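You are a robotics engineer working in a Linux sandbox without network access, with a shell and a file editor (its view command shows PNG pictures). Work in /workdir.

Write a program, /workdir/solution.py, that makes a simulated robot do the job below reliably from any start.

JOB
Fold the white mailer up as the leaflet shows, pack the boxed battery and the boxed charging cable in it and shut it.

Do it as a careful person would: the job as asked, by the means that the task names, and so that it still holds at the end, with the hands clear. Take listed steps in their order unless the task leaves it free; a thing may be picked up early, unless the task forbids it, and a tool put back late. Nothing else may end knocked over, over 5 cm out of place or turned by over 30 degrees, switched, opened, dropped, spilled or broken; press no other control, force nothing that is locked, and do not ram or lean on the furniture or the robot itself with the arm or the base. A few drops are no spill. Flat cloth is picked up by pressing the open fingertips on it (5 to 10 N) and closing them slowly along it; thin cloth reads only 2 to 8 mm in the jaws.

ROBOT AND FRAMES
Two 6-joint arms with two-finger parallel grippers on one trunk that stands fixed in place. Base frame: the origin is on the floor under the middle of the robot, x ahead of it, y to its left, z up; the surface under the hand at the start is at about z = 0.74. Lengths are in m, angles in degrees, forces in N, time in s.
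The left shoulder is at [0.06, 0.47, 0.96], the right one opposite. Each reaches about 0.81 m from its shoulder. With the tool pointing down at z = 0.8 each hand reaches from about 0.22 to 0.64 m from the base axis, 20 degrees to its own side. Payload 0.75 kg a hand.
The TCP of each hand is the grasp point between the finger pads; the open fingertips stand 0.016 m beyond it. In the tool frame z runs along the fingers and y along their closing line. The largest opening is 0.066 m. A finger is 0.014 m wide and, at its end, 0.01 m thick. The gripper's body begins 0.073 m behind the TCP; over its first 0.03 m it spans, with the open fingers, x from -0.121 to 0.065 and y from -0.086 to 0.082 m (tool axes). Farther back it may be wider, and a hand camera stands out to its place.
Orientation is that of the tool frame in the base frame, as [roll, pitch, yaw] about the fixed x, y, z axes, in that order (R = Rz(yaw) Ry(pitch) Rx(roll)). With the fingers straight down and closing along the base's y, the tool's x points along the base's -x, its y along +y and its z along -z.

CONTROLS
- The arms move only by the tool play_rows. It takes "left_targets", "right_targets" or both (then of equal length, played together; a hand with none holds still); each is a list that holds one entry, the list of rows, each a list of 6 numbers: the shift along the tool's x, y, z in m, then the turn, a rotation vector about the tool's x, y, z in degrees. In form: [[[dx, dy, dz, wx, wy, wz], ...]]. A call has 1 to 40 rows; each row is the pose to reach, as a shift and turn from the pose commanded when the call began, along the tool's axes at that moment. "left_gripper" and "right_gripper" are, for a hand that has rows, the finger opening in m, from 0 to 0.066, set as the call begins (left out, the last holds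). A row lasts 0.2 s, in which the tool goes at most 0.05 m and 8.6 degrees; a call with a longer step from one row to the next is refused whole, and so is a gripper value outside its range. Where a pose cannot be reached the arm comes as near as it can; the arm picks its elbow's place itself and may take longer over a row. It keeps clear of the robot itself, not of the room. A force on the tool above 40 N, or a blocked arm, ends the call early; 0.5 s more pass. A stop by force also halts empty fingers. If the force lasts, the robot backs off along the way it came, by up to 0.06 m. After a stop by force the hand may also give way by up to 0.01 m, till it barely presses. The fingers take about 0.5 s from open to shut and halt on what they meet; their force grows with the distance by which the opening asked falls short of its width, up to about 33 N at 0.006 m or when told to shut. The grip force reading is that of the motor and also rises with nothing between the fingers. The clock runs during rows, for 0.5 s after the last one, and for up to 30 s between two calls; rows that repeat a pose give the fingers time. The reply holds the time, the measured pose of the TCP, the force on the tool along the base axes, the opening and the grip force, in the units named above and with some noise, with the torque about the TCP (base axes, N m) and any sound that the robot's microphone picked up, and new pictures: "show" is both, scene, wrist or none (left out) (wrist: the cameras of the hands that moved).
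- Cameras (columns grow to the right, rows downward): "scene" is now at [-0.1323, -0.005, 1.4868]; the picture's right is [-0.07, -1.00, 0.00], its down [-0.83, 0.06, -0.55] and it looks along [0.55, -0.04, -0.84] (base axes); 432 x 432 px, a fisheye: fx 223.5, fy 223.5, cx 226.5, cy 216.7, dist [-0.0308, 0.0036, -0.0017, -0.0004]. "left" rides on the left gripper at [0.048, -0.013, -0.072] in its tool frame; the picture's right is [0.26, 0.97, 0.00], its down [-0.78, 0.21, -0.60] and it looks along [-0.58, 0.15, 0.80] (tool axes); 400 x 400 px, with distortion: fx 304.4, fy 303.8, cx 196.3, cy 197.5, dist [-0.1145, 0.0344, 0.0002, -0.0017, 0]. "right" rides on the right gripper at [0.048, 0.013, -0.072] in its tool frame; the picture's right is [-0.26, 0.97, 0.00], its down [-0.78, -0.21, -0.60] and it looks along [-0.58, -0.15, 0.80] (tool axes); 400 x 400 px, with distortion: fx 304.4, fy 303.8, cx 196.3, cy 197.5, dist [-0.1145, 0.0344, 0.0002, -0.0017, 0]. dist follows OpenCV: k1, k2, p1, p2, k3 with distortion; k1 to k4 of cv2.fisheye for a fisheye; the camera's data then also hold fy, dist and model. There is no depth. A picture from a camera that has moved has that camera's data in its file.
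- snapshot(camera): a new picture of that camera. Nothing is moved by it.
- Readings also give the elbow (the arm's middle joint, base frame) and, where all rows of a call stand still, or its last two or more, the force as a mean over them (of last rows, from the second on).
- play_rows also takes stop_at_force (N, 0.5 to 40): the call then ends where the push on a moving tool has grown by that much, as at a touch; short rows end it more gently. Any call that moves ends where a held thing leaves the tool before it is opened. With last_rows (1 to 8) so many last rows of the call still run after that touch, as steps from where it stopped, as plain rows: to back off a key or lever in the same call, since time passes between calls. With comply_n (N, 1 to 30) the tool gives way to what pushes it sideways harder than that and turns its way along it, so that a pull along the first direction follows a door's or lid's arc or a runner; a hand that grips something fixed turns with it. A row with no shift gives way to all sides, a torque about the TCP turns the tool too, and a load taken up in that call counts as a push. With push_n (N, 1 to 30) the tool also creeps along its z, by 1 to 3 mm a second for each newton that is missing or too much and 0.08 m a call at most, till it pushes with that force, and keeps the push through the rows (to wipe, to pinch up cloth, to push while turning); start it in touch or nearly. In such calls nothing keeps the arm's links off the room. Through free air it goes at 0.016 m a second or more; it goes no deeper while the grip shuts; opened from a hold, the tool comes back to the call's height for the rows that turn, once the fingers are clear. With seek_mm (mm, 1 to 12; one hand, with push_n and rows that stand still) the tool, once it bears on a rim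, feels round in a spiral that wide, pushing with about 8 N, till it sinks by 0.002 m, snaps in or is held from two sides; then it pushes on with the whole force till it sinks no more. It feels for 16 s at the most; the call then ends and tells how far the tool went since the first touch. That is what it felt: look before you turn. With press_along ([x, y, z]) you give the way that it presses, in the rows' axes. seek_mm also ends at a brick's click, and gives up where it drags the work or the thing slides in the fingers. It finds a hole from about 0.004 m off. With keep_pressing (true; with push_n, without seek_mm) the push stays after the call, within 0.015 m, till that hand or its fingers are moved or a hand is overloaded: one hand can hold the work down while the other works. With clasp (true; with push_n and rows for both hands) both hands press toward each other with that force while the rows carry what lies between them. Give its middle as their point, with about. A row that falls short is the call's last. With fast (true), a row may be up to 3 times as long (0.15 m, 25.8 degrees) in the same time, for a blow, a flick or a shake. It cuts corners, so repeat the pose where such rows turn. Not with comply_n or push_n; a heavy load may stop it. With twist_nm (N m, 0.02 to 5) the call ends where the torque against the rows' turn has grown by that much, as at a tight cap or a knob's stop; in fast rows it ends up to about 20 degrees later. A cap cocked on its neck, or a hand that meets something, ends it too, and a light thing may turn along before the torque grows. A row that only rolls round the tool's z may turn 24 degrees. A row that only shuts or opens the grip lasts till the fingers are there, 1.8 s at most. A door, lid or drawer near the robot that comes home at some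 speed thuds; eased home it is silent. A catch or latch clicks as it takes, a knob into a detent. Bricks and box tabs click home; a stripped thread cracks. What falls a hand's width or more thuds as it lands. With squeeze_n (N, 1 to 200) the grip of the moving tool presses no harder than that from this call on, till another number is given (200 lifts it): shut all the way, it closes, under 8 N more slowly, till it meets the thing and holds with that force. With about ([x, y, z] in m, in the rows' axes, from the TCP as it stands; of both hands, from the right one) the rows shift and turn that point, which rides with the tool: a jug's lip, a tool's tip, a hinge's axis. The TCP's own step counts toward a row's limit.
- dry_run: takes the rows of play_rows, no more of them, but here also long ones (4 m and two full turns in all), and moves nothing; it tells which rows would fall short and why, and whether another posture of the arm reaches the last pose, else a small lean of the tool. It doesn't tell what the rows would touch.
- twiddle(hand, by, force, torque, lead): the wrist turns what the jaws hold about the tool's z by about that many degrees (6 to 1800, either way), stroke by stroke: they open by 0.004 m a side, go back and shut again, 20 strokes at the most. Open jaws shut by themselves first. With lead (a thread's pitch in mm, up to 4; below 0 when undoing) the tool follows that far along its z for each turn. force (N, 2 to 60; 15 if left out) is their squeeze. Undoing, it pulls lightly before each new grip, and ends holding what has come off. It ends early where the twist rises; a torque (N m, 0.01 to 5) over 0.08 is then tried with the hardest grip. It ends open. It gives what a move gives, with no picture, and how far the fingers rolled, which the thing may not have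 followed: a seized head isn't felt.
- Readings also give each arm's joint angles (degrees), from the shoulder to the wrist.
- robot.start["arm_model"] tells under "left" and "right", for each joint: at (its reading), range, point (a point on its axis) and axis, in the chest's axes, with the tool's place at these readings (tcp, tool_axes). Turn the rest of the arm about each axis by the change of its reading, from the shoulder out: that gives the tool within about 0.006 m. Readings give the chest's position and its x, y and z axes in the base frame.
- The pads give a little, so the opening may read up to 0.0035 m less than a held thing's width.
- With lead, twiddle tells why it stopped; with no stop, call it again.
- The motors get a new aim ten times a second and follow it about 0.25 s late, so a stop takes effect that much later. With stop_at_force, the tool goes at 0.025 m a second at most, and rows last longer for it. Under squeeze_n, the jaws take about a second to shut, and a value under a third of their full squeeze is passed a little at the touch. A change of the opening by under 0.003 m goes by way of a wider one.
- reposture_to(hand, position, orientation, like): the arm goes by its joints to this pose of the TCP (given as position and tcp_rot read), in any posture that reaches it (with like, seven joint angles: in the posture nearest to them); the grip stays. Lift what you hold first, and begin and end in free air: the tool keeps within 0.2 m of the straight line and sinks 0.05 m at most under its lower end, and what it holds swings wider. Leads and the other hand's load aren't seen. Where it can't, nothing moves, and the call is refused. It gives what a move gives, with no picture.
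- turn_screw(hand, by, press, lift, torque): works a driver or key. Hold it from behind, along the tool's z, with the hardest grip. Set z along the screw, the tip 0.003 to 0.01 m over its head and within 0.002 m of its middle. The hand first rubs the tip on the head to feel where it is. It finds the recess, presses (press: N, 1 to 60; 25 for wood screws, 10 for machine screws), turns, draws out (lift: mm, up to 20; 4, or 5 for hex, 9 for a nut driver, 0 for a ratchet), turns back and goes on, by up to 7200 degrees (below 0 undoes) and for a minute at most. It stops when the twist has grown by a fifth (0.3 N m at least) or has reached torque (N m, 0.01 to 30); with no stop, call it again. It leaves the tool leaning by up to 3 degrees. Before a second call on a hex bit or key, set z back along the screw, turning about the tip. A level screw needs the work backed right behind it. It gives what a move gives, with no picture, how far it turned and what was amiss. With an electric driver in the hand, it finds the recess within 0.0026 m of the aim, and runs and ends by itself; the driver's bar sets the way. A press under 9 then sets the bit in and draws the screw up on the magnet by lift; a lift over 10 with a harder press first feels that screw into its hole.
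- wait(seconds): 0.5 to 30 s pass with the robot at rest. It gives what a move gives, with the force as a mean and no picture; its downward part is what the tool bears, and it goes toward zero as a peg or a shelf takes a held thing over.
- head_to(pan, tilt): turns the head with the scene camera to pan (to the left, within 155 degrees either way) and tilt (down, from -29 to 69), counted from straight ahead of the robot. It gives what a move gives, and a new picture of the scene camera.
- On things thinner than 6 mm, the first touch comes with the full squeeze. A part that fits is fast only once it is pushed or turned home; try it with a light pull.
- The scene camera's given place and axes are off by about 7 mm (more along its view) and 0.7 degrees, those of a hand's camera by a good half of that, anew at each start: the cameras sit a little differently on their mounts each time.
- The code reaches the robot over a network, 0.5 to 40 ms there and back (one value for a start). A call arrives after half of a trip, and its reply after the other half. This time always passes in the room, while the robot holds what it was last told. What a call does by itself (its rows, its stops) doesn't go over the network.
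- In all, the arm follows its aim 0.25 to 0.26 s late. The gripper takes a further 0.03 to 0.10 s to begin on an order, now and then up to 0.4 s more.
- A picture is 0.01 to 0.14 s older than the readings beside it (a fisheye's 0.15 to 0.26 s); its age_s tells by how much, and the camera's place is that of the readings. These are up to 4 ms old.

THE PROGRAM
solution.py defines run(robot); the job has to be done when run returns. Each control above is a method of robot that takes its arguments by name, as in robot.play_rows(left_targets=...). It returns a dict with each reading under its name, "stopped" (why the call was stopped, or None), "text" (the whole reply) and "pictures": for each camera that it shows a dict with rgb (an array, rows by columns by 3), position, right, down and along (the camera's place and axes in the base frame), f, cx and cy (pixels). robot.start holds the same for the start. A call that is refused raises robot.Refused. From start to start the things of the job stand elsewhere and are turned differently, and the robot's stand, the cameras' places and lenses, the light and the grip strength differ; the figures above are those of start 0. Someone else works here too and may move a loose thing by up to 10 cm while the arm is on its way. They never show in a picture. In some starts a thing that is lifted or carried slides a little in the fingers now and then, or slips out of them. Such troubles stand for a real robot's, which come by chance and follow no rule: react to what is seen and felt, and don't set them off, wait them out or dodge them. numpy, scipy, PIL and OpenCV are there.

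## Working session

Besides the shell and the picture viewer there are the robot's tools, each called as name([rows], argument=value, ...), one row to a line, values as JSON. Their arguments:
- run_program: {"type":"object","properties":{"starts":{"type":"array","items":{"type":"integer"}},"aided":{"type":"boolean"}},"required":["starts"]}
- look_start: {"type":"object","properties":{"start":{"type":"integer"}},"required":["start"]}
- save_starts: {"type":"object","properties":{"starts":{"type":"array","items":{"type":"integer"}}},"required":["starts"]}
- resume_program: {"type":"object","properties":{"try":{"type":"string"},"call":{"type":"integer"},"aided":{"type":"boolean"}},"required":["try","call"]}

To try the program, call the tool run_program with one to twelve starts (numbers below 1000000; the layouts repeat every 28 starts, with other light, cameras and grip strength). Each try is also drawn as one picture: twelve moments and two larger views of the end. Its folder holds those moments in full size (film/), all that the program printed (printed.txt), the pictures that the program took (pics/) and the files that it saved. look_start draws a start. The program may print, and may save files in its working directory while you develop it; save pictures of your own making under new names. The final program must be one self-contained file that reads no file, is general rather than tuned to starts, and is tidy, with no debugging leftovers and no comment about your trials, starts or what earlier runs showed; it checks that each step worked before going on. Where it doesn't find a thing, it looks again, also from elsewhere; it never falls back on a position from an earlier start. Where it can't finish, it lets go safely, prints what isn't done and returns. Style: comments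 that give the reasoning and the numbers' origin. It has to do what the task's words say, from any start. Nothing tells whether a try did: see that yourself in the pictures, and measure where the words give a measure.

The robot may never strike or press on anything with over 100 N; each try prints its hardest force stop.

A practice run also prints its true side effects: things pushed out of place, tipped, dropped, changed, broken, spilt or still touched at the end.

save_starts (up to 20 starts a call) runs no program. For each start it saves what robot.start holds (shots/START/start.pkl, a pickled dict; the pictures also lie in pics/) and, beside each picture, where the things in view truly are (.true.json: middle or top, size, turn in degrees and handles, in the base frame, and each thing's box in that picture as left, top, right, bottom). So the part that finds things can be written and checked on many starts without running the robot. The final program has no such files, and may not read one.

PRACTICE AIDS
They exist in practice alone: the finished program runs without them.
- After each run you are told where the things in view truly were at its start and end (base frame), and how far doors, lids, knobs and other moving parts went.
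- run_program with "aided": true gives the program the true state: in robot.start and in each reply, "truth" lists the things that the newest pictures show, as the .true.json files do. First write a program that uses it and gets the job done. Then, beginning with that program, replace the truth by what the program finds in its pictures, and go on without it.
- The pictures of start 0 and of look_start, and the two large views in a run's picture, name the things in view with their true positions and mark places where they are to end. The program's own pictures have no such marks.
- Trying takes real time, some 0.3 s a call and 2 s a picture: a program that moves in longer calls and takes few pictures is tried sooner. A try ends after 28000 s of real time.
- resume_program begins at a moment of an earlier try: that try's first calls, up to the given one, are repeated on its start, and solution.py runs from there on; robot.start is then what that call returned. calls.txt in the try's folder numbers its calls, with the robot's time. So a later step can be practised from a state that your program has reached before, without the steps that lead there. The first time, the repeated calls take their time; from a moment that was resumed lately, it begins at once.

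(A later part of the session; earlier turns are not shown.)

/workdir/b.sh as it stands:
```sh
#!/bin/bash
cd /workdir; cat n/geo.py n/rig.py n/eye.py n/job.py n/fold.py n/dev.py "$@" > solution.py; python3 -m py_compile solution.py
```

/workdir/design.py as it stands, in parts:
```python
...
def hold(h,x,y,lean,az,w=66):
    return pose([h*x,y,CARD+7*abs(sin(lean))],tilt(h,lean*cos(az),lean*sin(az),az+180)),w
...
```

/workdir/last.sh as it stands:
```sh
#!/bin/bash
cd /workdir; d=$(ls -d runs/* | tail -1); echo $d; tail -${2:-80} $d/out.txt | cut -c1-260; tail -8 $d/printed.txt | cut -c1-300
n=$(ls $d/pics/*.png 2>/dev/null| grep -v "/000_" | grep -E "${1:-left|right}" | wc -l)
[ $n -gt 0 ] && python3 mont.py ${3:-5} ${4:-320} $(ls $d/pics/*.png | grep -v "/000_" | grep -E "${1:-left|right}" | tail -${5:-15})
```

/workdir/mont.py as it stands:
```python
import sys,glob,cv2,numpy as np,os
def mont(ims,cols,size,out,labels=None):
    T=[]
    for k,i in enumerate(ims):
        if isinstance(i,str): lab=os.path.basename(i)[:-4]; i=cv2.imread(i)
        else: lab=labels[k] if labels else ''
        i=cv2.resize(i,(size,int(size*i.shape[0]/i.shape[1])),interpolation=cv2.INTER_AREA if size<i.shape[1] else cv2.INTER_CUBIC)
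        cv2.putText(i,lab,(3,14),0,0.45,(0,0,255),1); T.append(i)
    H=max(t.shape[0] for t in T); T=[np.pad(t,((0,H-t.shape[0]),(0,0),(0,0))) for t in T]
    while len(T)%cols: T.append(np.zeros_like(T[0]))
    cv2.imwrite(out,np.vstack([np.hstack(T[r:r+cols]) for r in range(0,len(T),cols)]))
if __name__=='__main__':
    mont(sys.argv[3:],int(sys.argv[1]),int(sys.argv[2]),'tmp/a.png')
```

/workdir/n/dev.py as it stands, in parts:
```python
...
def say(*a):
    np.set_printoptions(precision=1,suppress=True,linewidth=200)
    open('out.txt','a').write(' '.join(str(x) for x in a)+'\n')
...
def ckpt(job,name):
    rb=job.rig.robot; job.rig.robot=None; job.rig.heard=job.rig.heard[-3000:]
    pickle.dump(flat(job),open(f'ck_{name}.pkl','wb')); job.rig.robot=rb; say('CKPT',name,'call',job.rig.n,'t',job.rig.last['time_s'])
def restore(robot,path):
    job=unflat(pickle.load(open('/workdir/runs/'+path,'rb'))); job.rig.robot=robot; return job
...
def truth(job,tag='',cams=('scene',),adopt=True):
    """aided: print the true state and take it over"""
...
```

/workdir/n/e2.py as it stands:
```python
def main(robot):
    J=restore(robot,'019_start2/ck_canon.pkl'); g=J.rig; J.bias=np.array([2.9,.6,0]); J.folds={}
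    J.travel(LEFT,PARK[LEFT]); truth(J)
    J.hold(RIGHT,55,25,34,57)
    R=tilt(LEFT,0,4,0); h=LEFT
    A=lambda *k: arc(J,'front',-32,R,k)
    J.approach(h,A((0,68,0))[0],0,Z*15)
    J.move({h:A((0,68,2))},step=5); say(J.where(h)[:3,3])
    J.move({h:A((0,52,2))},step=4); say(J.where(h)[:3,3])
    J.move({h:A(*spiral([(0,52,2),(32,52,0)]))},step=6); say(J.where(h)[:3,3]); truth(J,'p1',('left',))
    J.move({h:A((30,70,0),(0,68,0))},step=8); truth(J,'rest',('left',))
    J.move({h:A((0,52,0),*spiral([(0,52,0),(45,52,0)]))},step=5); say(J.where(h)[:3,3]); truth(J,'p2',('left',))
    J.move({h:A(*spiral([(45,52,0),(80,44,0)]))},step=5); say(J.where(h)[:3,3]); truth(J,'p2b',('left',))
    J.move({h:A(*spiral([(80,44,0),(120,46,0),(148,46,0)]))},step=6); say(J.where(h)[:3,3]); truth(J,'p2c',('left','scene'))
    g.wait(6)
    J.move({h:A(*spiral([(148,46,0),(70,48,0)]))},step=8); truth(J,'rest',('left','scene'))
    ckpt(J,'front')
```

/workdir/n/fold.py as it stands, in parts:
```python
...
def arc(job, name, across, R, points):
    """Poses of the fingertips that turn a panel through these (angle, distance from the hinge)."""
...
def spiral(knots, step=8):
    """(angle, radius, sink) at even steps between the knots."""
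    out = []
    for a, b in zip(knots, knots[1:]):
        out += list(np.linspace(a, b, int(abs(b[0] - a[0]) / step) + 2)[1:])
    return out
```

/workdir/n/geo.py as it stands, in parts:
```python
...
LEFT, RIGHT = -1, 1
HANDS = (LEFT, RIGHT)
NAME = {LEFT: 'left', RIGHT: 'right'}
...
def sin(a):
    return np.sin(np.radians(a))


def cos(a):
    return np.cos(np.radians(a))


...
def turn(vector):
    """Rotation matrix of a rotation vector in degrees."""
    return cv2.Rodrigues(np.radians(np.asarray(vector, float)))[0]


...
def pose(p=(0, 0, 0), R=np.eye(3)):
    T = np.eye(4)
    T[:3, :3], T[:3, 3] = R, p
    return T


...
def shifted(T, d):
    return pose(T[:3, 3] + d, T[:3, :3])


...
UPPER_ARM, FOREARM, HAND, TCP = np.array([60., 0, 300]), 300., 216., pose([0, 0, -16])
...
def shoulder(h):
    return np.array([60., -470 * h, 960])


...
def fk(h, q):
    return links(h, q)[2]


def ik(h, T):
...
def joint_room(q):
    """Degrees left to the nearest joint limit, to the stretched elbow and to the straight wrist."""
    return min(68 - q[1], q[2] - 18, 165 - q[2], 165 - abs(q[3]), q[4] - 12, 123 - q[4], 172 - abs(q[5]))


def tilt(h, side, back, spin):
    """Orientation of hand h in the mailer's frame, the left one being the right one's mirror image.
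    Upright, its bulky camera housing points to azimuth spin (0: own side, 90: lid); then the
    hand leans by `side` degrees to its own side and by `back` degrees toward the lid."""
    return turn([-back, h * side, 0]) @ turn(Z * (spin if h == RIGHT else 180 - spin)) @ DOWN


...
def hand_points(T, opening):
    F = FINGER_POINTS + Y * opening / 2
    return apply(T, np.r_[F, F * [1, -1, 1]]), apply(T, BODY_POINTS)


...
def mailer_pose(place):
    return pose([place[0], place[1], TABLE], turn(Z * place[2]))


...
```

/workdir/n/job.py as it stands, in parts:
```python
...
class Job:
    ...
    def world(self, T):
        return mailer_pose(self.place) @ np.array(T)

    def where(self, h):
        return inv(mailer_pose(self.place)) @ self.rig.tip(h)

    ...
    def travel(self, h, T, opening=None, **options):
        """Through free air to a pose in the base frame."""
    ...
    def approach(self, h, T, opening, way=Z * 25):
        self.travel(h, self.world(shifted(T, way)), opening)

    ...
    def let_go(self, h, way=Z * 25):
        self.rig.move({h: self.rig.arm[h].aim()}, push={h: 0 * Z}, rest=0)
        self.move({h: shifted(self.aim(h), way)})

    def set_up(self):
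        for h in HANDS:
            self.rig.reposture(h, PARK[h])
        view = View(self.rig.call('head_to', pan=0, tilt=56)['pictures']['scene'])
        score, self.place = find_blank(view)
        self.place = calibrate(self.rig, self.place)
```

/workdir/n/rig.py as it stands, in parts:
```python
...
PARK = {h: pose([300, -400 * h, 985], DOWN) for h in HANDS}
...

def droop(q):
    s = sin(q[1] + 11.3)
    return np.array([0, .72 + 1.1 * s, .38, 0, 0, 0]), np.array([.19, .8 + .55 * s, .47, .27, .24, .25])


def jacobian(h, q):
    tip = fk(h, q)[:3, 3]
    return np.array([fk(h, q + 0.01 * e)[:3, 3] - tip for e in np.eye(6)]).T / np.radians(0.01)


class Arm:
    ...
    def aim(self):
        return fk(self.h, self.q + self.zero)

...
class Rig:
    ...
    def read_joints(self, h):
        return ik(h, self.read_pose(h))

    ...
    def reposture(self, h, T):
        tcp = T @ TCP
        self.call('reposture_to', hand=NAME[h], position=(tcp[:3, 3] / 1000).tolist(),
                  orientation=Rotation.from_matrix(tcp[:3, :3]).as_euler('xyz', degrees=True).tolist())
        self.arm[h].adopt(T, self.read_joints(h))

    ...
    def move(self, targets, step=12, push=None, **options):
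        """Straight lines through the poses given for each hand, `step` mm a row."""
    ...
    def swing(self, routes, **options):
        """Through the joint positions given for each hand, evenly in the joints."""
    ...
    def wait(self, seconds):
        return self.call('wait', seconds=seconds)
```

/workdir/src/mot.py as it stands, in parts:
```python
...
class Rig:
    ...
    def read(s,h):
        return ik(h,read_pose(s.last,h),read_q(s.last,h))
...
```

```bash
cd /workdir; cat > lg.py <<'E'
import pickle,sys,glob
exec(open('/workdir/n/geo.py').read())
np.set_printoptions(precision=1,suppress=True,linewidth=200)
d=sys.argv[3] if len(sys.argv)>3 else sorted(glob.glob('/workdir/runs/*'))[-1]
L=pickle.load(open(d+'/log.pkl','rb'))
for e in L:
    r=e['r']
    if 'left_position' not in r or not int(sys.argv[1])<=e['n']<=int(sys.argv[2]): continue
    for h in HANDS:
        a=e['arm'][h]; R=Rotation.from_euler('xyz',r[NAME[h]+'_tcp_rot'],degrees=True).as_matrix()
        T=pose(np.array(r[NAME[h]+'_position'])*1000,R)@pose([0,0,16]); q=ik(h,T)
        print(e['n'],e['name'][:5],NAME[h][0],'dq',q-a['q'],'lag',a['lag'],'dp',T[:3,3]-fk(h,a['q'])[:3,3],'F',r[NAME[h]+'_wrist_force'],'w',r[NAME[h]+'_gripper_width'])
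E
python3 lg.py 46 56 | grep ' l '; python3 lg.py 46 50 | grep ' r '; cat runs/020_start2/calls.txt | sed -n 44,58p | cut -c1-150
```

```text
46 play_ l dq [-0.1  0.1  0.1 -0.1 -0.   0. ] lag [-1. -1.  1. -1.  1.  1.] dp [-0.3  0.8 -1.2] F [9.3, -3.2, 0.6] w 0.0002
47 play_ l dq [-0.1  0.1  0.2 -0.1 -0.   0. ] lag [-1. -1.  1. -1.  1.  1.] dp [-0.4  0.9 -1.3] F [9.0, -2.2, 0.2] w 0.0002
48 play_ l dq [-0.1  0.1  0.2 -0.1 -0.   0. ] lag [-1. -1.  1. -1.  1.  1.] dp [-0.5  0.9 -1.3] F [8.2, -2.3, 0.5] w 0.0002
49 play_ l dq [ 0.1 -0.1 -0.2  0.1  0.2  0.1] lag [ 1.  1. -1.  1. -1.  1.] dp [-0.6 -1.8  1.9] F [-6.6, 14.2, 4.0] w 0.0002
50 play_ l dq [ 0.  -0.8 -0.3  0.5  0.4 -0.3] lag [ 1.   1.  -0.8  1.  -1.  -1. ] dp [-0.2 -4.   7.8] F [-5.8, 13.3, 8.3] w 0.0002
51 play_ l dq [-0.1 -0.4 -0.2 -0.   0.5  0.3] lag [-1.   1.  -1.  -0.4  1.  -1. ] dp [ 0.9 -0.7  3.9] F [-8.9, 15.2, 4.2] w 0.0002
52 play_ l dq [-0.1 -0.5 -0.1 -0.   0.6 -0. ] lag [-1. -1. -1. -1.  1. -1.] dp [1.2 0.  4.7] F [-1.8, 1.4, -9.2] w 0.0002
54 play_ l dq [ 0.  -0.7  0.1  0.2  0.3 -0. ] lag [ 1.  1.  1.  1. -1.  1.] dp [-0.6 -1.   5.5] F [2.5, -3.6, 7.9] w 0.0002
56 play_ l dq [-0.2 -0.6 -0.  -0.   0.5  0.1] lag [-1. -1. -1. -1.  1. -1.] dp [1.7 0.5 5.4] F [-1.9, 2.9, -8.2] w 0.0002
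46 play_ r dq [-0.   0.  -0.2 -0.1  0.1 -0.1] lag [-1.  1.  1.  1. -1. -1.] dp [0.5 0.1 0.7] F [3.8, 4.0, 4.3] w 0.0657
47 play_ r dq [-0.1 -0.1 -0.3 -0.1  0.2  0.2] lag [-1.  1. -1.  1. -1. -1.] dp [1.8 0.  1.7] F [-16.9, -13.7, 5.4] w 0.0657
48 play_ r dq [-0.  -0.  -0.1 -1.4 -0.   0.1] lag [-1.   1.   0.1 -0.5 -1.  -1. ] dp [ 2.4 -3.9 -2. ] F [8.0, 5.4, 33.3] w 0.0657
49 play_ r dq [ 0.   0.  -0.3 -1.7  0.1  0.1] lag [-1.   1.   0.1 -0.5 -1.  -1. ] dp [ 2.5 -3.9 -2. ] F [-5.0, -3.6, 32.4] w 0.0657
50 play_ r dq [ 0.  -0.1 -0.1 -1.6 -0.1  0.1] lag [-1.   1.   0.1 -0.5 -1.  -1. ] dp [ 2.6 -3.9 -2. ] F [-5.5, -3.7, 32.0] w 0.0657
44 107.6 s play_rows
45 107.6 s snapshot
46 113.2 s play_rows
47 114.1 s play_rows
48 115.2 s play_rows
49 119.5 s play_rows
50 121.1 s play_rows
51 122.6 s play_rows
52 125.3 s play_rows
53 125.3 s snapshot
54 127.7 s play_rows
55 127.7 s snapshot
56 131.7 s play_rows
57 131.7 s snapshot
58 134.4 s play_rows
```

```bash
cd /workdir; cat > n/e3.py <<'E'
def main(robot):
    g=Rig(robot); rng=np.random.default_rng(int(abs(robot.start['left_position'][0])*1e4))
    for h in HANDS: g.reposture(h,PARK[h])
    for h in HANDS:
        qs=[]
        while len(qs)<45:
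            p=[rng.uniform(240,500),h*rng.uniform(-260,60),rng.uniform(800,900)]
            T=pose(p,turn(Z*-90)@tilt(h,rng.uniform(-10,60),rng.uniform(-35,30),rng.uniform(0,360))); q=ik(h,T)
            P=np.concatenate(hand_points(T,66))
            if joint_room(q)>8 and P[:,2].min()>790 and P[:,0].min()>200 and P[:,0].max()<590 and abs(q[3])<100: qs.append(q)
        qs.sort(key=lambda q:q[5])
        for q in qs:
            d=rng.choice([-1,1],6)*2.
            up=ik(h,shifted(fk(h,q),Z*50))
            try: g.swing({h:[up,q+d,q]})
            except Failed as e: say(e)
        g.swing({h:[ik(h,PARK[h])]})
E
./b.sh n/e3.py
```

```text
(no output)
```

run_program(starts=[2,4])

```text
start 2: the program ran to its end; ended at 380 s after 94 calls; force stops 0; side effects: none; picture: runs/021_start2/film.png
truly, at the start (base frame, m): white mailer middle [0.365, 0.01, 0.741], turned -100.0 degrees; boxed battery middle [0.45, -0.31, 0.748], turned -30.0 degrees; white mailer inside top [0.369, 0.009, 0.742], turned -100.0 degrees; boxed charging cable middle [0.344, 0.289, 0.749], turned 66.0 degrees; white mailer left front ear middle [0.304, 0.134, 0.741], turned to -0.0 degrees (shut 90.0, open 0.0); white mailer left outer wall middle [0.385, 0.128, 0.741], turned to -0.0 degrees (shut 90.0, open 0.0); white mailer left wall top middle [0.391, 0.159, 0.741], turned to 0.0 degrees (shut 90.0, open 0.0); white mailer left inner wall middle [0.396, 0.189, 0.741], turned to 0.0 degrees (shut 90.0, open 0.0); white mailer front wall middle [0.284, 0.024, 0.741], turned to 0.0 degrees (shut 90.0, open 0.0); white mailer left back ear middle [0.464, 0.107, 0.741], turned to 0.0 degrees (shut 90.0, open 0.0); white mailer back wall middle [0.447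, -0.004, 0.741], turned to -0.0 degrees (shut 90.0, open 0.0); white mailer left lid wing middle [0.546, 0.085, 0.741], turned to 0.0 degrees (shut 90.0, open 0.0); white mailer right front ear middle [0.267, -0.087, 0.741], turned to -0.0 degrees (shut 90.0, open 0.0); white mailer right outer wall middle [0.345, -0.108, 0.741], turned to -0.0 degrees (shut 90.0, open 0.0); white mailer right inner wall middle [0.335, -0.17, 0.741], turned to 0.0 degrees (shut 90.0, open 0.0); white mailer right wall top middle [0.34, -0.139, 0.741], turned to 0.0 degrees (shut 90.0, open 0.0)
truly, at the end (base frame, m): white mailer middle [0.365, 0.01, 0.741], turned -100.0 degrees; boxed battery middle [0.45, -0.31, 0.748], turned -30.0 degrees; white mailer inside top [0.369, 0.009, 0.742], turned -100.0 degrees; boxed charging cable middle [0.344, 0.289, 0.749], turned 66.0 degrees; replacement screen middle [0.355, -0.483, 0.754], turned -90.0 degrees; purple phone middle [0.355, -0.575, 0.757], turned -90.0 degrees; phone board middle [0.435, -0.575, 0.746], turned -90.0 degrees; pressure plate middle [0.515, -0.483, 0.757], turned -90.0 degrees; folded blue t-shirt middle [0.455, 0.596, 0.769], turned -89.0 degrees; folded blue t-shirt middle [0.461, 0.588, 0.749], turned -91.0 degrees; white mailer right inner wall middle [0.335, -0.17, 0.741], turned to 0.0 degrees (shut 90.0, open 0.0); white mailer left inner wall middle [0.396, 0.189, 0.741], turned to 0.0 degrees (shut 90.0, open 0.0); bed pad middle [0.355, -0.667, 0.755], turned -90.0 degrees; foam pad middle [0.515, -0.575, 0.755], turned -90.0 degrees; white mailer left wall top middle [0.391, 0.159, 0.741], turned to 0.0 degrees (shut 90.0, open 0.0); white mailer left front ear middle [0.304, 0.134, 0.741], turned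 to -0.0 degrees (shut 90.0, open 0.0)
truly, parts that move: white mailer left front ear turns from 90 (shut) to 0 (open) degrees: -0 at the start, -0 to -0 on the way, -0 at the end; white mailer left outer wall turns from 90 (shut) to 0 (open) degrees: -0 at the start, -0 to -0 on the way, -0 at the end; white mailer left wall top turns from 90 (shut) to 0 (open) degrees: 0 at the start, 0 to 0 on the way, 0 at the end; white mailer left inner wall turns from 90 (shut) to 0 (open) degrees: 0 at the start, 0 to 0 on the way, 0 at the end; white mailer front wall turns from 90 (shut) to 0 (open) degrees: 0 at the start, 0 to 0 on the way, 0 at the end; white mailer left back ear turns from 90 (shut) to 0 (open) degrees: 0 at the start, 0 to 0 on the way, 0 at the end; white mailer back wall turns from 90 (shut) to 0 (open) degrees: -0 at the start, -0 to -0 on the way, -0 at the end; white mailer left lid wing turns from 90 (shut) to 0 (open) degrees: 0 at the start, 0 to 0 on the way, 0 at the end

start 4: the program ran to its end; ended at 364 s after 94 calls; force stops 0; side effects: none; picture: runs/021_start4/film.png
truly, at the start (base frame, m): white mailer middle [0.288, 0.027, 0.741], turned -111.0 degrees; boxed battery middle [0.321, -0.375, 0.748], turned -117.0 degrees; white mailer inside top [0.292, 0.026, 0.742], turned -111.0 degrees; boxed charging cable middle [0.51, 0.336, 0.749], turned -18.0 degrees; white mailer left back ear middle [0.404, 0.101, 0.741], turned to 0.0 degrees (shut 90.0, open 0.0); white mailer left wall top middle [0.343, 0.168, 0.741], turned to 0.0 degrees (shut 90.0, open 0.0); white mailer left outer wall middle [0.332, 0.139, 0.741], turned to -0.0 degrees (shut 90.0, open 0.0); white mailer left inner wall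 middle [0.355, 0.196, 0.741], turned to 0.0 degrees (shut 90.0, open 0.0); white mailer left lid wing middle [0.48, 0.063, 0.741], turned to 0.0 degrees (shut 90.0, open 0.0); white mailer left front ear middle [0.254, 0.161, 0.741], turned to -0.0 degrees (shut 90.0, open 0.0); white mailer back wall middle [0.365, -0.003, 0.741], turned to -0.0 degrees (shut 90.0, open 0.0); white mailer lid middle [0.44, -0.033, 0.741], turned to -0.0 degrees (shut 90.0, open 0.0); white mailer front wall middle [0.211, 0.057, 0.741], turned to 0.0 degrees (shut 90.0, open 0.0); white mailer right back ear middle [0.322, -0.107, 0.741], turned to 0.0 degrees (shut 90.0, open 0.0); white mailer right lid wing middle [0.404, -0.13, 0.741], turned to 0.0 degrees (shut 90.0, open 0.0); white mailer right inner wall middle [0.221, -0.142, 0.741], turned to 0.0 degrees (shut 90.0, open 0.0)
truly, at the end (base frame, m): white mailer middle [0.288, 0.027, 0.741], turned -111.0 degrees; boxed battery middle [0.321, -0.375, 0.748], turned -117.0 degrees; white mailer inside top [0.292, 0.026, 0.742], turned -111.0 degrees; boxed charging cable middle [0.51, 0.336, 0.749], turned -18.0 degrees; replacement screen middle [0.305, -0.483, 0.754], turned -90.0 degrees; purple phone middle [0.305, -0.575, 0.757], turned -90.0 degrees; pressure plate middle [0.465, -0.483, 0.757], turned -90.0 degrees; phone board middle [0.385, -0.575, 0.746], turned -90.0 degrees; folded blue t-shirt middle [0.405, 0.596, 0.769], turned -89.0 degrees; folded blue t-shirt middle [0.411, 0.588, 0.749], turned -91.0 degrees; white mailer left inner wall middle [0.355, 0.196, 0.741], turned to 0.0 degrees (shut 90.0, open 0.0); foam pad middle [0.465, -0.575, 0.755], turned -90.0 degrees; white mailer left wall top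 middle [0.343, 0.168, 0.741], turned to 0.0 degrees (shut 90.0, open 0.0); white mailer left front ear middle [0.254, 0.161, 0.741], turned to -0.0 degrees (shut 90.0, open 0.0); bed pad middle [0.305, -0.667, 0.755], turned -90.0 degrees; white mailer left outer wall middle [0.332, 0.139, 0.741], turned to -0.0 degrees (shut 90.0, open 0.0)
truly, parts that move: white mailer left back ear turns from 90 (shut) to 0 (open) degrees: 0 at the start, 0 to 0 on the way, 0 at the end; white mailer left wall top turns from 90 (shut) to 0 (open) degrees: 0 at the start, 0 to 0 on the way, 0 at the end; white mailer left outer wall turns from 90 (shut) to 0 (open) degrees: -0 at the start, -0 to -0 on the way, -0 at the end; white mailer left inner wall turns from 90 (shut) to 0 (open) degrees: 0 at the start, 0 to 0 on the way, 0 at the end; white mailer left lid wing turns from 90 (shut) to 0 (open) degrees: 0 at the start, 0 to 0 on the way, 0 at the end; white mailer left front ear turns from 90 (shut) to 0 (open) degrees: -0 at the start, -0 to -0 on the way, -0 at the end; white mailer back wall turns from 90 (shut) to 0 (open) degrees: -0 at the start, -0 to -0 on the way, -0 at the end; white mailer lid turns from 90 (shut) to 0 (open) degrees: -0 at the start, -0 to -0 on the way, -0 at the end
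```

```bash
cd /workdir; export OMP_NUM_THREADS=1; cat > tmp/sag.py <<'E'
import pickle
exec(open('/workdir/n/geo.py').read())
np.set_printoptions(precision=3,suppress=True,linewidth=200)
def axes(h,q):
    R=turn(Z*h*q[0]); o=shoulder(h); A=[(o,Z*h),(o,R[:,1])]
    R=R@turn(Y*q[1]); e=o+R@UPPER_ARM; A.append((e,R[:,1])); R=R@turn(Y*q[2]); w=e+R[:,2]*FOREARM; A.append((w,R[:,2]*h))
    R=R@turn(Z*h*q[3]); A.append((w,R[:,1])); R=R@turn(Y*q[4]); A.append((w,R[:,2]*h)); R=R@turn(Z*h*q[5])
    return A,o,e,w,R
def feats(h,q,j):
    A,o,e,w,R=axes(h,q); a=A[j][1]; m=lambda v:np.cross(v,-Z)@a
    return np.array([m(e-o)/300*(j<2),m(w-e)/300*(j<3),m(R[:,2]),m(R[:,0])])
D=[]
for s in (2,4):
    L=pickle.load(open(f'runs/021_start{s}/log.pkl','rb')); prev=None
    for e in L:
        r=e['r']
        if prev and e['name']=='play_rows' and not r['stopped'] and 'out of reach' not in r['text']:
            for h in HANDS:
                a=e['arm'][h]
                if not np.allclose(a['q'],prev['arm'][h]['q']):
                    R=Rotation.from_euler('xyz',r[NAME[h]+'_tcp_rot'],degrees=True).as_matrix()
                    q=ik(h,pose(np.array(r[NAME[h]+'_position'])*1000,R)@pose([0,0,16]))
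                    D.append((s,h,q,q-ik(h,a['command']),a['lag'],q-a['q']))
        prev=e
print(len(D),'now',np.std([d[5] for d in D],0),np.mean([d[5] for d in D],0))
for j in range(6):
    for sel,name in [(lambda d:1,'all')]+[(lambda d,s=s,h=h:d[0]==s and d[1]==h,f'{s}{h:+d}') for s in (2,4) for h in HANDS]:
        d=[x for x in D if sel(x)]; F=np.array([feats(x[1],x[2],j) for x in d]); y=np.array([x[3][j] for x in d]); lag=np.array([x[4][j] for x in d])
        f=lambda p:np.r_[F@p[:4]-lag*(p[4]+p[5]*abs(F@p[:4]))-y,p*0.02]
        r=least_squares(f,np.ones(6)*.1,loss='soft_l1',f_scale=.1); print(j,name,r.x,'sd',np.std(r.fun[:-6]).round(3),'med',np.median(abs(r.fun[:-6])).round(3))
E
python3 tmp/sag.py; cat runs/021*/out.txt | cut -c1-200 | head
```

```text
Traceback (most recent call last):
  File "/workdir/tmp/sag.py", line 20, in <module>
    if not np.allclose(a['q'],prev['arm'][h]['q']):
                              ~~~~~~~~~~~~~~^^^^^
KeyError: 'q'
cat: 'runs/021*/out.txt': No such file or directory
```

```bash
cd /workdir; export OMP_NUM_THREADS=1; sed -i "s/prev\['arm'\]\[h\]\['q'\]/prev['arm'][h].get('q',a['q'])/" tmp/sag.py; python3 tmp/sag.py
```

```text
184 now [0.128 0.184 0.243 0.289 0.221 0.318] [-0.    -0.068 -0.064 -0.084  0.02   0.01 ]
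0 all [0.    0.    0.    0.    0.139 0.   ] sd 0.116 med 0.07
0 2-1 [0.    0.    0.    0.    0.134 0.   ] sd 0.09 med 0.05
0 2+1 [0.    0.    0.    0.    0.153 0.   ] sd 0.062 med 0.054
0 4-1 [0.    0.    0.    0.    0.124 0.   ] sd 0.141 med 0.098
0 4+1 [0.    0.    0.    0.    0.144 0.   ] sd 0.14 med 0.112
1 all [ 1.01   0.796  0.17  -0.03   0.583  0.406] sd 0.162 med 0.096
1 2-1 [1.098 0.756 0.104 0.005 0.676 0.337] sd 0.101 med 0.063
1 2+1 [ 0.835  0.865  0.226 -0.047  0.233  0.697] sd 0.105 med 0.065
1 4-1 [ 0.931  0.917  0.206 -0.009  0.672  0.363] sd 0.184 med 0.117
1 4+1 [ 1.215  0.595  0.095 -0.023  0.787  0.181] sd 0.154 med 0.116
2 all [0.    0.359 0.052 0.051 0.332 0.287] sd 0.232 med 0.153
2 2-1 [ 0.     0.301  0.138 -0.04   0.438 -0.052] sd 0.179 med 0.103
2 2+1 [ 0.     0.462 -0.152  0.075  0.298  0.291] sd 0.209 med 0.12
2 4-1 [ 0.     0.308 -0.01   0.079  0.392  0.3  ] sd 0.228 med 0.099
2 4+1 [0.    0.417 0.1   0.106 0.229 0.451] sd 0.267 med 0.154
3 all [0.    0.    0.478 0.07  0.119 0.261] sd 0.22 med 0.12
3 2-1 [0.    0.    0.596 0.088 0.095 0.308] sd 0.205 med 0.117
3 2+1 [0.    0.    0.43  0.11  0.117 0.111] sd 0.186 med 0.115
3 4-1 [0.    0.    0.456 0.048 0.112 0.348] sd 0.264 med 0.149
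3 4+1 [ 0.     0.     0.441  0.067  0.193 -0.051] sd 0.205 med 0.115
4 all [ 0.     0.     0.159 -0.095  0.286 -1.232] sd 0.204 med 0.141
4 2-1 [ 0.     0.    -0.039 -0.082  0.317 -2.674] sd 0.194 med 0.12
4 2+1 [ 0.     0.     0.547 -0.091  0.207 -0.575] sd 0.191 med 0.137
4 4-1 [ 0.     0.     0.173 -0.089  0.285 -0.997] sd 0.18 med 0.118
4 4+1 [0.092 0.092 0.167 0.001 0.232 0.94 ] sd 0.213 med 0.123
5 all [ 0.     0.     0.    -0.27   0.192 -0.461] sd 0.286 med 0.189
5 2-1 [ 0.     0.     0.    -0.061  0.255 -1.215] sd 0.208 med 0.18
5 2+1 [ 0.     0.     0.    -0.402  0.185 -0.715] sd 0.202 med 0.166
5 4-1 [ 0.     0.     0.    -0.417  0.266 -1.213] sd 0.324 med 0.19
5 4+1 [ 0.     0.     0.    -0.209  0.136  0.785] sd 0.316 med 0.155
```

```bash
cd /workdir; export OMP_NUM_THREADS=1; cat >> tmp/sag.py <<'E'
print('----')
np.set_printoptions(precision=2)
L=pickle.load(open(f'runs/020_start2/log.pkl','rb'))
for e in L:
    r=e['r']; h=LEFT
    if e['name']=='play_rows' and e['n']>=49:
        a=e['arm'][h]; R=Rotation.from_euler('xyz',r[NAME[h]+'_tcp_rot'],degrees=True).as_matrix()
        q=ik(h,pose(np.array(r[NAME[h]+'_position'])*1000,R)@pose([0,0,16]))
        s=feats(h,q,1)@[1.01,.796,.17,-.03]
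        print(e['n'],q.round(),'meas-cmd',q-ik(h,a['command']),'lag',a['lag'],'sag',s.round(2),(.583+.406*s).round(2), r['left_joint angles'])
E
python3 tmp/sag.py | sed -n '/----/,$p'
```

```text
----
49 [ 66.  38.  90.   7.  54. 154.] meas-cmd [-0.09  0.23  0.62 -0.14  0.39 -0.15] lag [ 1.  1. -1.  1. -1.  1.] sag 1.37 1.14 [66.1, 37.8, 0.0, 90.3, 7.2, 53.9, 154.3]
50 [ 66.  39.  90.   8.  52. 154.] meas-cmd [-0.14 -0.47  0.5   0.18  0.61 -0.06] lag [ 1.    1.   -0.79  1.   -1.   -1.  ] sag 1.38 1.14 [66.1, 39.2, 0.0, 90.2, 7.6, 52.0, 153.7]
51 [ 64.  40.  88.   7.  53. 153.] meas-cmd [ 0.12 -0.02  0.65  0.07  0.25  0.58] lag [-1.    1.   -1.   -0.38  1.   -1.  ] sag 1.4 1.15 [64.2, 40.5, 0.0, 88.3, 7.1, 53.3, 152.7]
52 [ 63.  37.  87.   7.  58. 152.] meas-cmd [0.05 2.27 0.7  0.25 0.33 0.24] lag [-1. -1. -1. -1.  1. -1.] sag 1.4 1.15 [63.3, 37.4, 0.0, 87.3, 6.8, 57.5, 152.0]
54 [ 66.  39.  91.   7.  52. 154.] meas-cmd [-0.16 -0.38  0.02 -0.05  0.58 -0.3 ] lag [ 1.  1.  1.  1. -1.  1.] sag 1.37 1.14 [66.1, 38.9, 0.0, 90.6, 7.4, 52.2, 154.1]
56 [ 63.  37.  86.   7.  59. 152.] meas-cmd [-0.03  2.13  0.8   0.26  0.28  0.35] lag [-1. -1. -1. -1.  1. -1.] sag 1.4 1.15 [62.5, 36.8, 0.0, 86.1, 6.7, 59.2, 151.6]
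58 [ 60.  38.  81.   6.  63. 149.] meas-cmd [ 0.21 -0.08  0.48 -0.19  0.44  0.52] lag [-1.  1. -1. -1.  1. -1.] sag 1.44 1.17 [59.8, 38.5, 0.0, 81.3, 6.0, 62.5, 149.3]
60 [ 55.  45.  73.   6.  65. 145.] meas-cmd [ 0.13  0.15  0.19 -0.17  1.21  0.51] lag [-1.  1. -1. -1. -1. -1.] sag 1.53 1.2 [55.2, 45.1, 0.0, 72.6, 5.8, 65.1, 144.9]
64 [ 61.  38.  83.   6.  62. 150.] meas-cmd [-0.1   2.29 -0.34 -0.3   0.8  -0.19] lag [ 1. -1.  1.  1. -1.  1.] sag 1.43 1.16 [60.8, 37.6, 0.0, 82.7, 6.5, 61.9, 150.0]
```

```bash
cd /workdir; python3 - <<'E'
import re
s=open('n/rig.py').read()
a=s.index('def droop'); b=s.index('def jacobian')
s=s[:a]+'''def droop(h, q):
    """How far each joint sags under the arm's weight and how far its friction holds it back, in degrees."""
    upper, fore = sin(q[1] + 11.3), sin(q[1] + q[2])
    hand = fore * cos(q[4]) + cos(q[1] + q[2]) * sin(q[4]) * cos(q[3])
    sag = np.array([0, 1.03 * upper + .8 * fore + .17 * hand, .37 * fore, -.48 * fore * sin(q[4]) * sin(q[3]), 0, 0])
    return sag, np.array([.15, .58, .33, .12, .26, .2]) + [0, .41, .3, .26, 0, 0] * abs(sag)


'''+s[b:]
s=s.replace('droop(q)','droop(self.h, q)')
open('n/rig.py','w').write(s)
E
cat >> tmp/sag.py <<'E'
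print('====')
exec(open('n/rig.py').read())
E_=np.array([d[3]-(droop(d[1],d[2])[0]-droop(d[1],d[2])[1]*d[4]) for d in D]); print(E_.mean(0),E_.std(0))
E
OMP_NUM_THREADS=1 python3 tmp/sag.py | sed -n '/====/,$p'
cat > n/e3.py <<'E'
def main(robot):
    J=restore(robot,'019_start2/ck_canon.pkl'); g=J.rig; h=LEFT
    T=pose([-32,-100,60],tilt(LEFT,0,4,0)); J.travel(RIGHT,PARK[RIGHT]); J.travel(h,J.world(T))
    for step,n,rest in ((1.5,14,0),(-1.5,14,0),(5,6,1),(-5,6,1),(15,2,1),(-15,2,1)):
        o=[]
        for k in range(n):
            T=shifted(T,-Z*step); J.move({h:T},rest=rest,step=5); o.append(np.r_[g.read_joints(h)[[1,2,4]]-g.arm[h].q[[1,2,4]],J.where(h)[2,3]-T[2,3]])
        say(step); say((np.array(o).T*[[10],[10],[10],[1]]).round(1))
    o=[]
    for k in range(4): g.wait(2); o.append(J.where(h)[:3,3]-T[:3,3])
    say(np.array(o).T)
E
./b.sh n/e3.py
```

```text
====
[ 0.   -0.    0.01  0.02  0.02  0.01] [0.12 0.16 0.23 0.22 0.22 0.31]
```

resume_program(try="runs/019_start2", call=43)

```text
start 2: the program ran to its end; ended at 160 s after 50 calls; force stops 0; side effects: none; picture: runs/022_start2/film.png
truly, at the start (base frame, m): white mailer middle [0.365, 0.01, 0.741], turned -100.0 degrees; boxed battery middle [0.45, -0.31, 0.748], turned -30.0 degrees; white mailer inside top [0.369, 0.009, 0.742], turned -100.0 degrees; boxed charging cable middle [0.344, 0.289, 0.749], turned 66.0 degrees; white mailer left front ear middle [0.304, 0.134, 0.741], turned to -0.0 degrees (shut 90.0, open 0.0); white mailer left outer wall middle [0.385, 0.128, 0.741], turned to -0.0 degrees (shut 90.0, open 0.0); white mailer left wall top middle [0.391, 0.159, 0.741], turned to 0.0 degrees (shut 90.0, open 0.0); white mailer left inner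 wall middle [0.396, 0.189, 0.741], turned to 0.0 degrees (shut 90.0, open 0.0); white mailer front wall middle [0.284, 0.024, 0.741], turned to 0.0 degrees (shut 90.0, open 0.0); white mailer left back ear middle [0.464, 0.107, 0.741], turned to 0.0 degrees (shut 90.0, open 0.0); white mailer back wall middle [0.447, -0.004, 0.741], turned to -0.0 degrees (shut 90.0, open 0.0); white mailer left lid wing middle [0.546, 0.085, 0.741], turned to 0.0 degrees (shut 90.0, open 0.0); white mailer right front ear middle [0.267, -0.087, 0.741], turned to -0.0 degrees (shut 90.0, open 0.0); white mailer right outer wall middle [0.345, -0.108, 0.741], turned to -0.0 degrees (shut 90.0, open 0.0); white mailer right inner wall middle [0.335, -0.17, 0.741], turned to 0.0 degrees (shut 90.0, open 0.0); white mailer right wall top middle [0.34, -0.139, 0.741], turned to 0.0 degrees (shut 90.0, open 0.0)
truly, at the end (base frame, m): white mailer middle [0.356, 0.003, 0.741], turned -91.0 degrees; boxed battery middle [0.45, -0.31, 0.748], turned -30.0 degrees; white mailer inside top [0.36, 0.003, 0.742], turned -91.0 degrees; boxed charging cable middle [0.344, 0.289, 0.749], turned 66.0 degrees; white mailer front wall middle [0.274, 0.004, 0.741], turned to 0.0 degrees (shut 90.0, open 0.0); white mailer left front ear middle [0.277, 0.116, 0.741], turned to 0.0 degrees (shut 90.0, open 0.0); white mailer left outer wall middle [0.358, 0.123, 0.741], turned to -0.0 degrees (shut 90.0, open 0.0); white mailer right front ear middle [0.274, -0.108, 0.741], turned to 0.0 degrees (shut 90.0, open 0.0); white mailer left wall top middle [0.358, 0.154, 0.741], turned to 0.4 degrees (shut 90.0, open 0.0); white mailer right outer wall middle [0.354, -0.117, 0.741], turned to -0.0 degrees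 (shut 90.0, open 0.0); white mailer left inner wall middle [0.359, 0.185, 0.741], turned to -0.0 degrees (shut 90.0, open 0.0); white mailer back wall middle [0.439, 0.002, 0.741], turned to -0.0 degrees (shut 90.0, open 0.0); white mailer left back ear middle [0.438, 0.114, 0.741], turned to 0.0 degrees (shut 90.0, open 0.0); white mailer right wall top middle [0.354, -0.148, 0.741], turned to 0.5 degrees (shut 90.0, open 0.0); white mailer right back ear middle [0.435, -0.11, 0.741], turned to 0.0 degrees (shut 90.0, open 0.0); white mailer right inner wall middle [0.354, -0.179, 0.741], turned to 0.0 degrees (shut 90.0, open 0.0)
truly, parts that move: white mailer left front ear turns from 90 (shut) to 0 (open) degrees: -0 at the start, -0 to -0 on the way, 0 at the end; white mailer left outer wall turns from 90 (shut) to 0 (open) degrees: -0 at the start, -0 to -0 on the way, -0 at the end; white mailer left wall top turns from 90 (shut) to 0 (open) degrees: 0 at the start, 0 to 0.4 on the way, 0.4 at the end; white mailer left inner wall turns from 90 (shut) to 0 (open) degrees: 0 at the start, 0 to 0 on the way, -0 at the end; white mailer front wall turns from 90 (shut) to 0 (open) degrees: 0 at the start, 0 to 0 on the way, 0 at the end; white mailer left back ear turns from 90 (shut) to 0 (open) degrees: 0 at the start, 0 to 0 on the way, 0 at the end; white mailer back wall turns from 90 (shut) to 0 (open) degrees: -0 at the start, -0 to -0 on the way, -0 at the end; white mailer left lid wing turns from 90 (shut) to 0 (open) degrees: 0 at the start, 0 to 0 on the way, 0 at the end
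```

```bash
cd /workdir; ./last.sh
```

```text
runs/022_start2
1.5
[[ 1.6  0.6 -1.  -1.1  0.6  0.   0.   0.8  1.1  0.6  0.3 -0.1  0.7 -0.5]
 [-1.4 -2.6 -0.1  1.5  0.7 -0.3 -0.3 -0.5 -0.8 -0.8 -1.4 -0.9 -1.4  0.2]
 [ 3.5  1.2 -2.4 -2.6 -0.4  2.   2.   1.5  1.6  2.   1.6  0.5  1.2 -0.7]
 [-0.7  0.6  0.8  0.2 -0.8  0.1  0.1 -0.4 -0.6 -0.2  0.3  0.4  0.   0.2]]
-1.5
[[ 1.6 -1.  -0.3  0.7  0.2 -0.6  0.2 -0.1  0.7  0.5  0.1  0.  -0.1  0.5]
 [ 0.6  0.8  1.3  1.8  1.2  1.6  1.2  0.7  0.5 -0.1 -0.8 -0.2 -0.4 -0.4]
 [ 3.6  1.4  0.2  1.5  1.2  0.8  0.4  1.1  0.7  1.4  1.5  1.9  1.4  1.7]
 [-1.5  0.5 -0.3 -1.3 -0.7 -0.2 -0.7 -0.2 -0.7 -0.3  0.3  0.1  0.3 -0.2]]
5
[[-0.  -1.1 -0.2 -1.  -2.  -1.8]
 [-2.   1.3 -1.  -0.6  2.4  1.9]
 [ 1.1 -2.5 -0.2 -0.4 -2.3 -1.8]
 [ 0.9  0.3  0.5  1.   0.6  0.7]]
-5
[[-0.7 -0.1  0.7  0.9 -0.6 -0.6]
 [ 2.4 -0.2 -0.  -0.7  1.   1.9]
 [ 0.5  1.7  0.6  1.1  1.   0.1]
 [-0.4  0.2 -0.6 -0.4  0.1 -0.4]]
15
[[-1.6 -2.5]
 [ 2.6  3.2]
 [-2.8 -3.4]
 [ 0.2  0.6]]
-15
[[ 0.3  0.5]
 [-0.1 -0.4]
 [ 2.6  2.2]
 [-0.2 -0.2]]
[[ 1.2  1.6  2.4  2.7]
 [-1.7 -1.2 -0.9 -0.5]
 [ 1.1  2.2  2.9  3.6]]
```

```bash
cd /workdir; sed -i 's/R=tilt(LEFT,0,4,0)/R=tilt(LEFT,0,4,-90)/; s/-32,R,k/-45,R,k/' n/e2.py; ./b.sh n/e2.py
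```

```text
(no output)
```

resume_program(try="runs/019_start2", call=43, aided=true)

```text
start 2: the program ran to its end; ended at 149 s after 23 calls; force stops 0; side effects: spares box is still touched; spares box back is still touched; spares box right side is still touched; picture: runs/023_start2/film.png
truly, at the start (base frame, m): white mailer middle [0.365, 0.01, 0.741], turned -100.0 degrees; boxed battery middle [0.45, -0.31, 0.748], turned -30.0 degrees; white mailer inside top [0.369, 0.009, 0.742], turned -100.0 degrees; boxed charging cable middle [0.344, 0.289, 0.749], turned 66.0 degrees; white mailer left front ear middle [0.304, 0.134, 0.741], turned to -0.0 degrees (shut 90.0, open 0.0); white mailer left outer wall middle [0.385, 0.128, 0.741], turned to -0.0 degrees (shut 90.0, open 0.0); white mailer left wall top middle [0.391, 0.159, 0.741], turned to 0.0 degrees (shut 90.0, open 0.0); white mailer left inner wall middle [0.396, 0.189, 0.741], turned to 0.0 degrees (shut 90.0, open 0.0); white mailer front wall middle [0.284, 0.024, 0.741], turned to 0.0 degrees (shut 90.0, open 0.0); white mailer left back ear middle [0.464, 0.107, 0.741], turned to 0.0 degrees (shut 90.0, open 0.0); white mailer back wall middle [0.447, -0.004, 0.741], turned to -0.0 degrees (shut 90.0, open 0.0); white mailer left lid wing middle [0.546, 0.085, 0.741], turned to 0.0 degrees (shut 90.0, open 0.0); white mailer right front ear middle [0.267, -0.087, 0.741], turned to -0.0 degrees (shut 90.0, open 0.0); white mailer right outer wall middle [0.345, -0.108, 0.741], turned to -0.0 degrees (shut 90.0, open 0.0); white mailer right inner wall middle [0.335, -0.17, 0.741], turned to 0.0 degrees (shut 90.0, open 0.0); white mailer right wall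 top middle [0.34, -0.139, 0.741], turned to 0.0 degrees (shut 90.0, open 0.0)
truly, at the end (base frame, m): white mailer middle [0.359, 0.002, 0.741], turned -91.0 degrees; boxed battery middle [0.45, -0.31, 0.748], turned -30.0 degrees; white mailer inside top [0.363, 0.002, 0.742], turned -91.0 degrees; boxed charging cable middle [0.344, 0.289, 0.749], turned 66.0 degrees; white mailer right back ear middle [0.437, -0.112, 0.741], turned to 0.1 degrees (shut 90.0, open 0.0); white mailer right outer wall middle [0.356, -0.118, 0.741], turned to 0.1 degrees (shut 90.0, open 0.0); white mailer front wall middle [0.277, 0.004, 0.742], turned to 1.0 degrees (shut 90.0, open 0.0); white mailer back wall middle [0.442, 0.0, 0.741], turned to 0.1 degrees (shut 90.0, open 0.0); white mailer left front ear middle [0.281, 0.116, 0.742], turned to 0.0 degrees (shut 90.0, open 0.0); white mailer left outer wall middle [0.362, 0.122, 0.741], turned to 0.1 degrees (shut 90.0, open 0.0); white mailer right inner wall middle [0.354, -0.18, 0.741], turned to 0.0 degrees (shut 90.0, open 0.0); white mailer right front ear middle [0.275, -0.108, 0.741], turned to 0.0 degrees (shut 90.0, open 0.0); white mailer lid middle [0.523, -0.002, 0.741], turned to -0.0 degrees (shut 90.0, open 0.0); white mailer left inner wall middle [0.364, 0.184, 0.741], turned to -0.0 degrees (shut 90.0, open 0.0); white mailer left back ear middle [0.443, 0.112, 0.741], turned to 0.0 degrees (shut 90.0, open 0.0); white mailer tuck flap middle [0.601, -0.004, 0.741], turned to 0.0 degrees (shut 90.0, open 0.0)
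truly, parts that move: white mailer left front ear turns from 90 (shut) to 0 (open) degrees: -0 at the start, -0 to -0 on the way, 0 at the end; white mailer left outer wall turns from 90 (shut) to 0 (open) degrees: -0 at the start, -0 to 0.3 on the way, 0.1 at the end; white mailer left wall top turns from 90 (shut) to 0 (open) degrees: 0 at the start, 0 to 0.4 on the way, 0.4 at the end; white mailer left inner wall turns from 90 (shut) to 0 (open) degrees: 0 at the start, 0 to 0 on the way, -0 at the end; white mailer front wall turns from 90 (shut) to 0 (open) degrees: 0 at the start, 0 to 1.1 on the way, 1 at the end; white mailer left back ear turns from 90 (shut) to 0 (open) degrees: 0 at the start, 0 to 0 on the way, 0 at the end; white mailer back wall turns from 90 (shut) to 0 (open) degrees: -0 at the start, -0 to 0.1 on the way, 0.1 at the end; white mailer left lid wing turns from 90 (shut) to 0 (open) degrees: 0 at the start, 0 to 0 on the way, 0 at the end
```

```bash
cd /workdir; ./last.sh; python3 lg.py 46 60 | grep ' l '
```

```text
runs/023_start2
  T 45  place [359.1   3.7 -90.8] err [-10.5  -1.1   0. ] tilt 0 
[ -45.4 -129.3   -2.3]
[ -44.8 -117.9   -2.4]
[ -45.9 -105.3   27.6]
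  T 53 p1 place [359.3   3.7 -90.9] err [-0.2 -0.   0.1] tilt 0 front=1
  T 55 rest place [359.3   3.7 -90.9] err [-0. -0.  0.] tilt 0 front=1
[-45.7 -97.3  38.2]
  T 57 p2 place [359.3   3.7 -90.9] err [-0.  0.  0.] tilt 0 front=1
[-45.8 -69.2  44.4]
  T 59 p2b place [359.3   3.7 -90.9] err [-0. -0.  0.] tilt 0 front=1
[-42.9 -25.3  31.4]
  T 62 p2c place [361.1   3.2 -91.2] err [-1.8  0.5  0.4] tilt 0 front=1
  T 66 rest place [361.8   2.7 -91.3] err [-0.7  0.5  0.1] tilt 0 front=1
CKPT front call 66 t 148.8
46 play_ l dq [-0.1 -0.1  0.1 -0.   0.1  0.2] lag [-1. -1.  1. -1.  1.  1.] dp [-0.5  0.9 -0.3] F [7.8, -3.2, -0.1] w 0.0002
47 play_ l dq [-0.2 -0.1  0.1 -0.   0.1  0.2] lag [-1. -1.  1. -1.  1.  1.] dp [-0.6  1.  -0.3] F [7.1, -2.9, -0.9] w 0.0002
48 play_ l dq [-0.1 -0.1  0.1 -0.   0.1  0.2] lag [-1. -1.  1. -1.  1.  1.] dp [-0.7  1.  -0.3] F [6.2, -2.9, 0.0] w 0.0002
49 play_ l dq [ 0.  -0.2  0.2  0.1  0.   0. ] lag [ 1.  1. -1.  1. -1. -1.] dp [-0.9  0.5  0.5] F [-5.0, 12.7, 4.7] w 0.0002
50 play_ l dq [ 0.  -0.   0.2  0.1 -0.1 -0.2] lag [ 1.   1.  -0.8  1.  -1.  -1. ] dp [-0.7  0.4 -0.3] F [-5.4, 12.8, 6.3] w 0.0002
51 play_ l dq [ 0.5 -0.   0.2  0.2  0.2 -0. ] lag [-1.   1.  -1.  -0.5  1.  -1. ] dp [-5.4 -0.2 -0.4] F [-11.8, 15.4, 4.7] w 0.0002
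52 play_ l dq [-0.1  0.1 -0.2  0.   0.5 -0. ] lag [-1. -1. -1. -1.  1. -1.] dp [-0.2  0.9 -0. ] F [-2.1, 1.0, -8.6] w 0.0002
54 play_ l dq [ 0.  -0.  -0.   0.   0.1 -0.1] lag [ 1.  1.  1.  1. -1.  1.] dp [-0.4 -0.2  0.2] F [2.1, -3.5, 5.1] w 0.0002
56 play_ l dq [-0.1 -0.1 -0.2 -0.1  0.4 -0.3] lag [-1. -1. -1. -1.  1. -1.] dp [0.7 0.7 1.1] F [3.3, -5.8, -7.4] w 0.0002
58 play_ l dq [ 0.1 -0.1  0.1 -0.3  0.1  0.1] lag [-1.  1. -1. -1.  1. -1.] dp [-0.2  0.8  0.3] F [-9.9, 16.2, 2.1] w 0.0002
60 play_ l dq [ 0.5 -0.6 -0.  -0.1  0.6 -1.7] lag [-1.  1. -1. -1. -1. -1.] dp [-3.3 -2.   5.3] F [-19.5, 23.9, 10.6] w 0.0002
```

```bash
cd /workdir
cat > n/e2.py <<'E'
def lift_front(J):
    g=J.rig
    J.hold(RIGHT,55,25,34,57)
    R=tilt(LEFT,0,4,-90); h=LEFT
    A=lambda *k: arc(J,'front',-40,R,k)
    J.approach(h,A((0,66,0))[0],0,Z*15)
    J.move({h:A((0,66,4))},step=5); say(J.where(h)[:3,3])
    J.move({h:A((0,52,3))},step=4); say(J.where(h)[:3,3])
    J.move({h:A(*spiral([(0,52,3),(16,52,0),(32,52,0)]))},step=6); say(J.where(h)[:3,3]); truth(J,'p1',('left',))
    J.move({h:A((30,68,0),(0,66,1))},step=8); truth(J,'rest',('left',))
    J.move({h:A((0,52,1),*spiral([(0,52,1),(45,52,0)]))},step=5); say(J.where(h)[:3,3]); truth(J,'p2',('left',))
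    J.move({h:A(*spiral([(45,52,0),(80,44,0)]))},step=5); say(J.where(h)[:3,3]); truth(J,'p2b',('left',))
    J.move({h:A(*spiral([(80,44,0),(120,46,0),(148,46,0)]))},step=6); say(J.where(h)[:3,3]); truth(J,'p2c',('left','scene'))
    g.wait(6)
    J.move({h:A(*spiral([(148,46,0),(70,48,0)]))},step=8); truth(J,'rest',('left','scene'))
def main(robot):
    J=Job(robot); g=J.rig; J.set_up(); truth(J); say('bias',J.bias)
    for k in range(2):
        for h in HANDS: J.hold(h,120,0,15,-30,opening=0,force=4)
        G={h:J.aim(h) for h in HANDS}; goal=J.place+(np.array([345,0,-90.])-J.place)*1.2
        g.move({h:[mailer_pose(p)@G[h] for p in np.linspace(J.place,goal,6)[1:]] for h in HANDS},step=5)
        J.place=goal
        for h in HANDS: J.let_go(h)
        truth(J)
    J.travel(LEFT,PARK[LEFT]); ckpt(J,'canon')
    lift_front(J)
    ckpt(J,'front')
E
./b.sh n/e2.py
```

```text
(no output)
```

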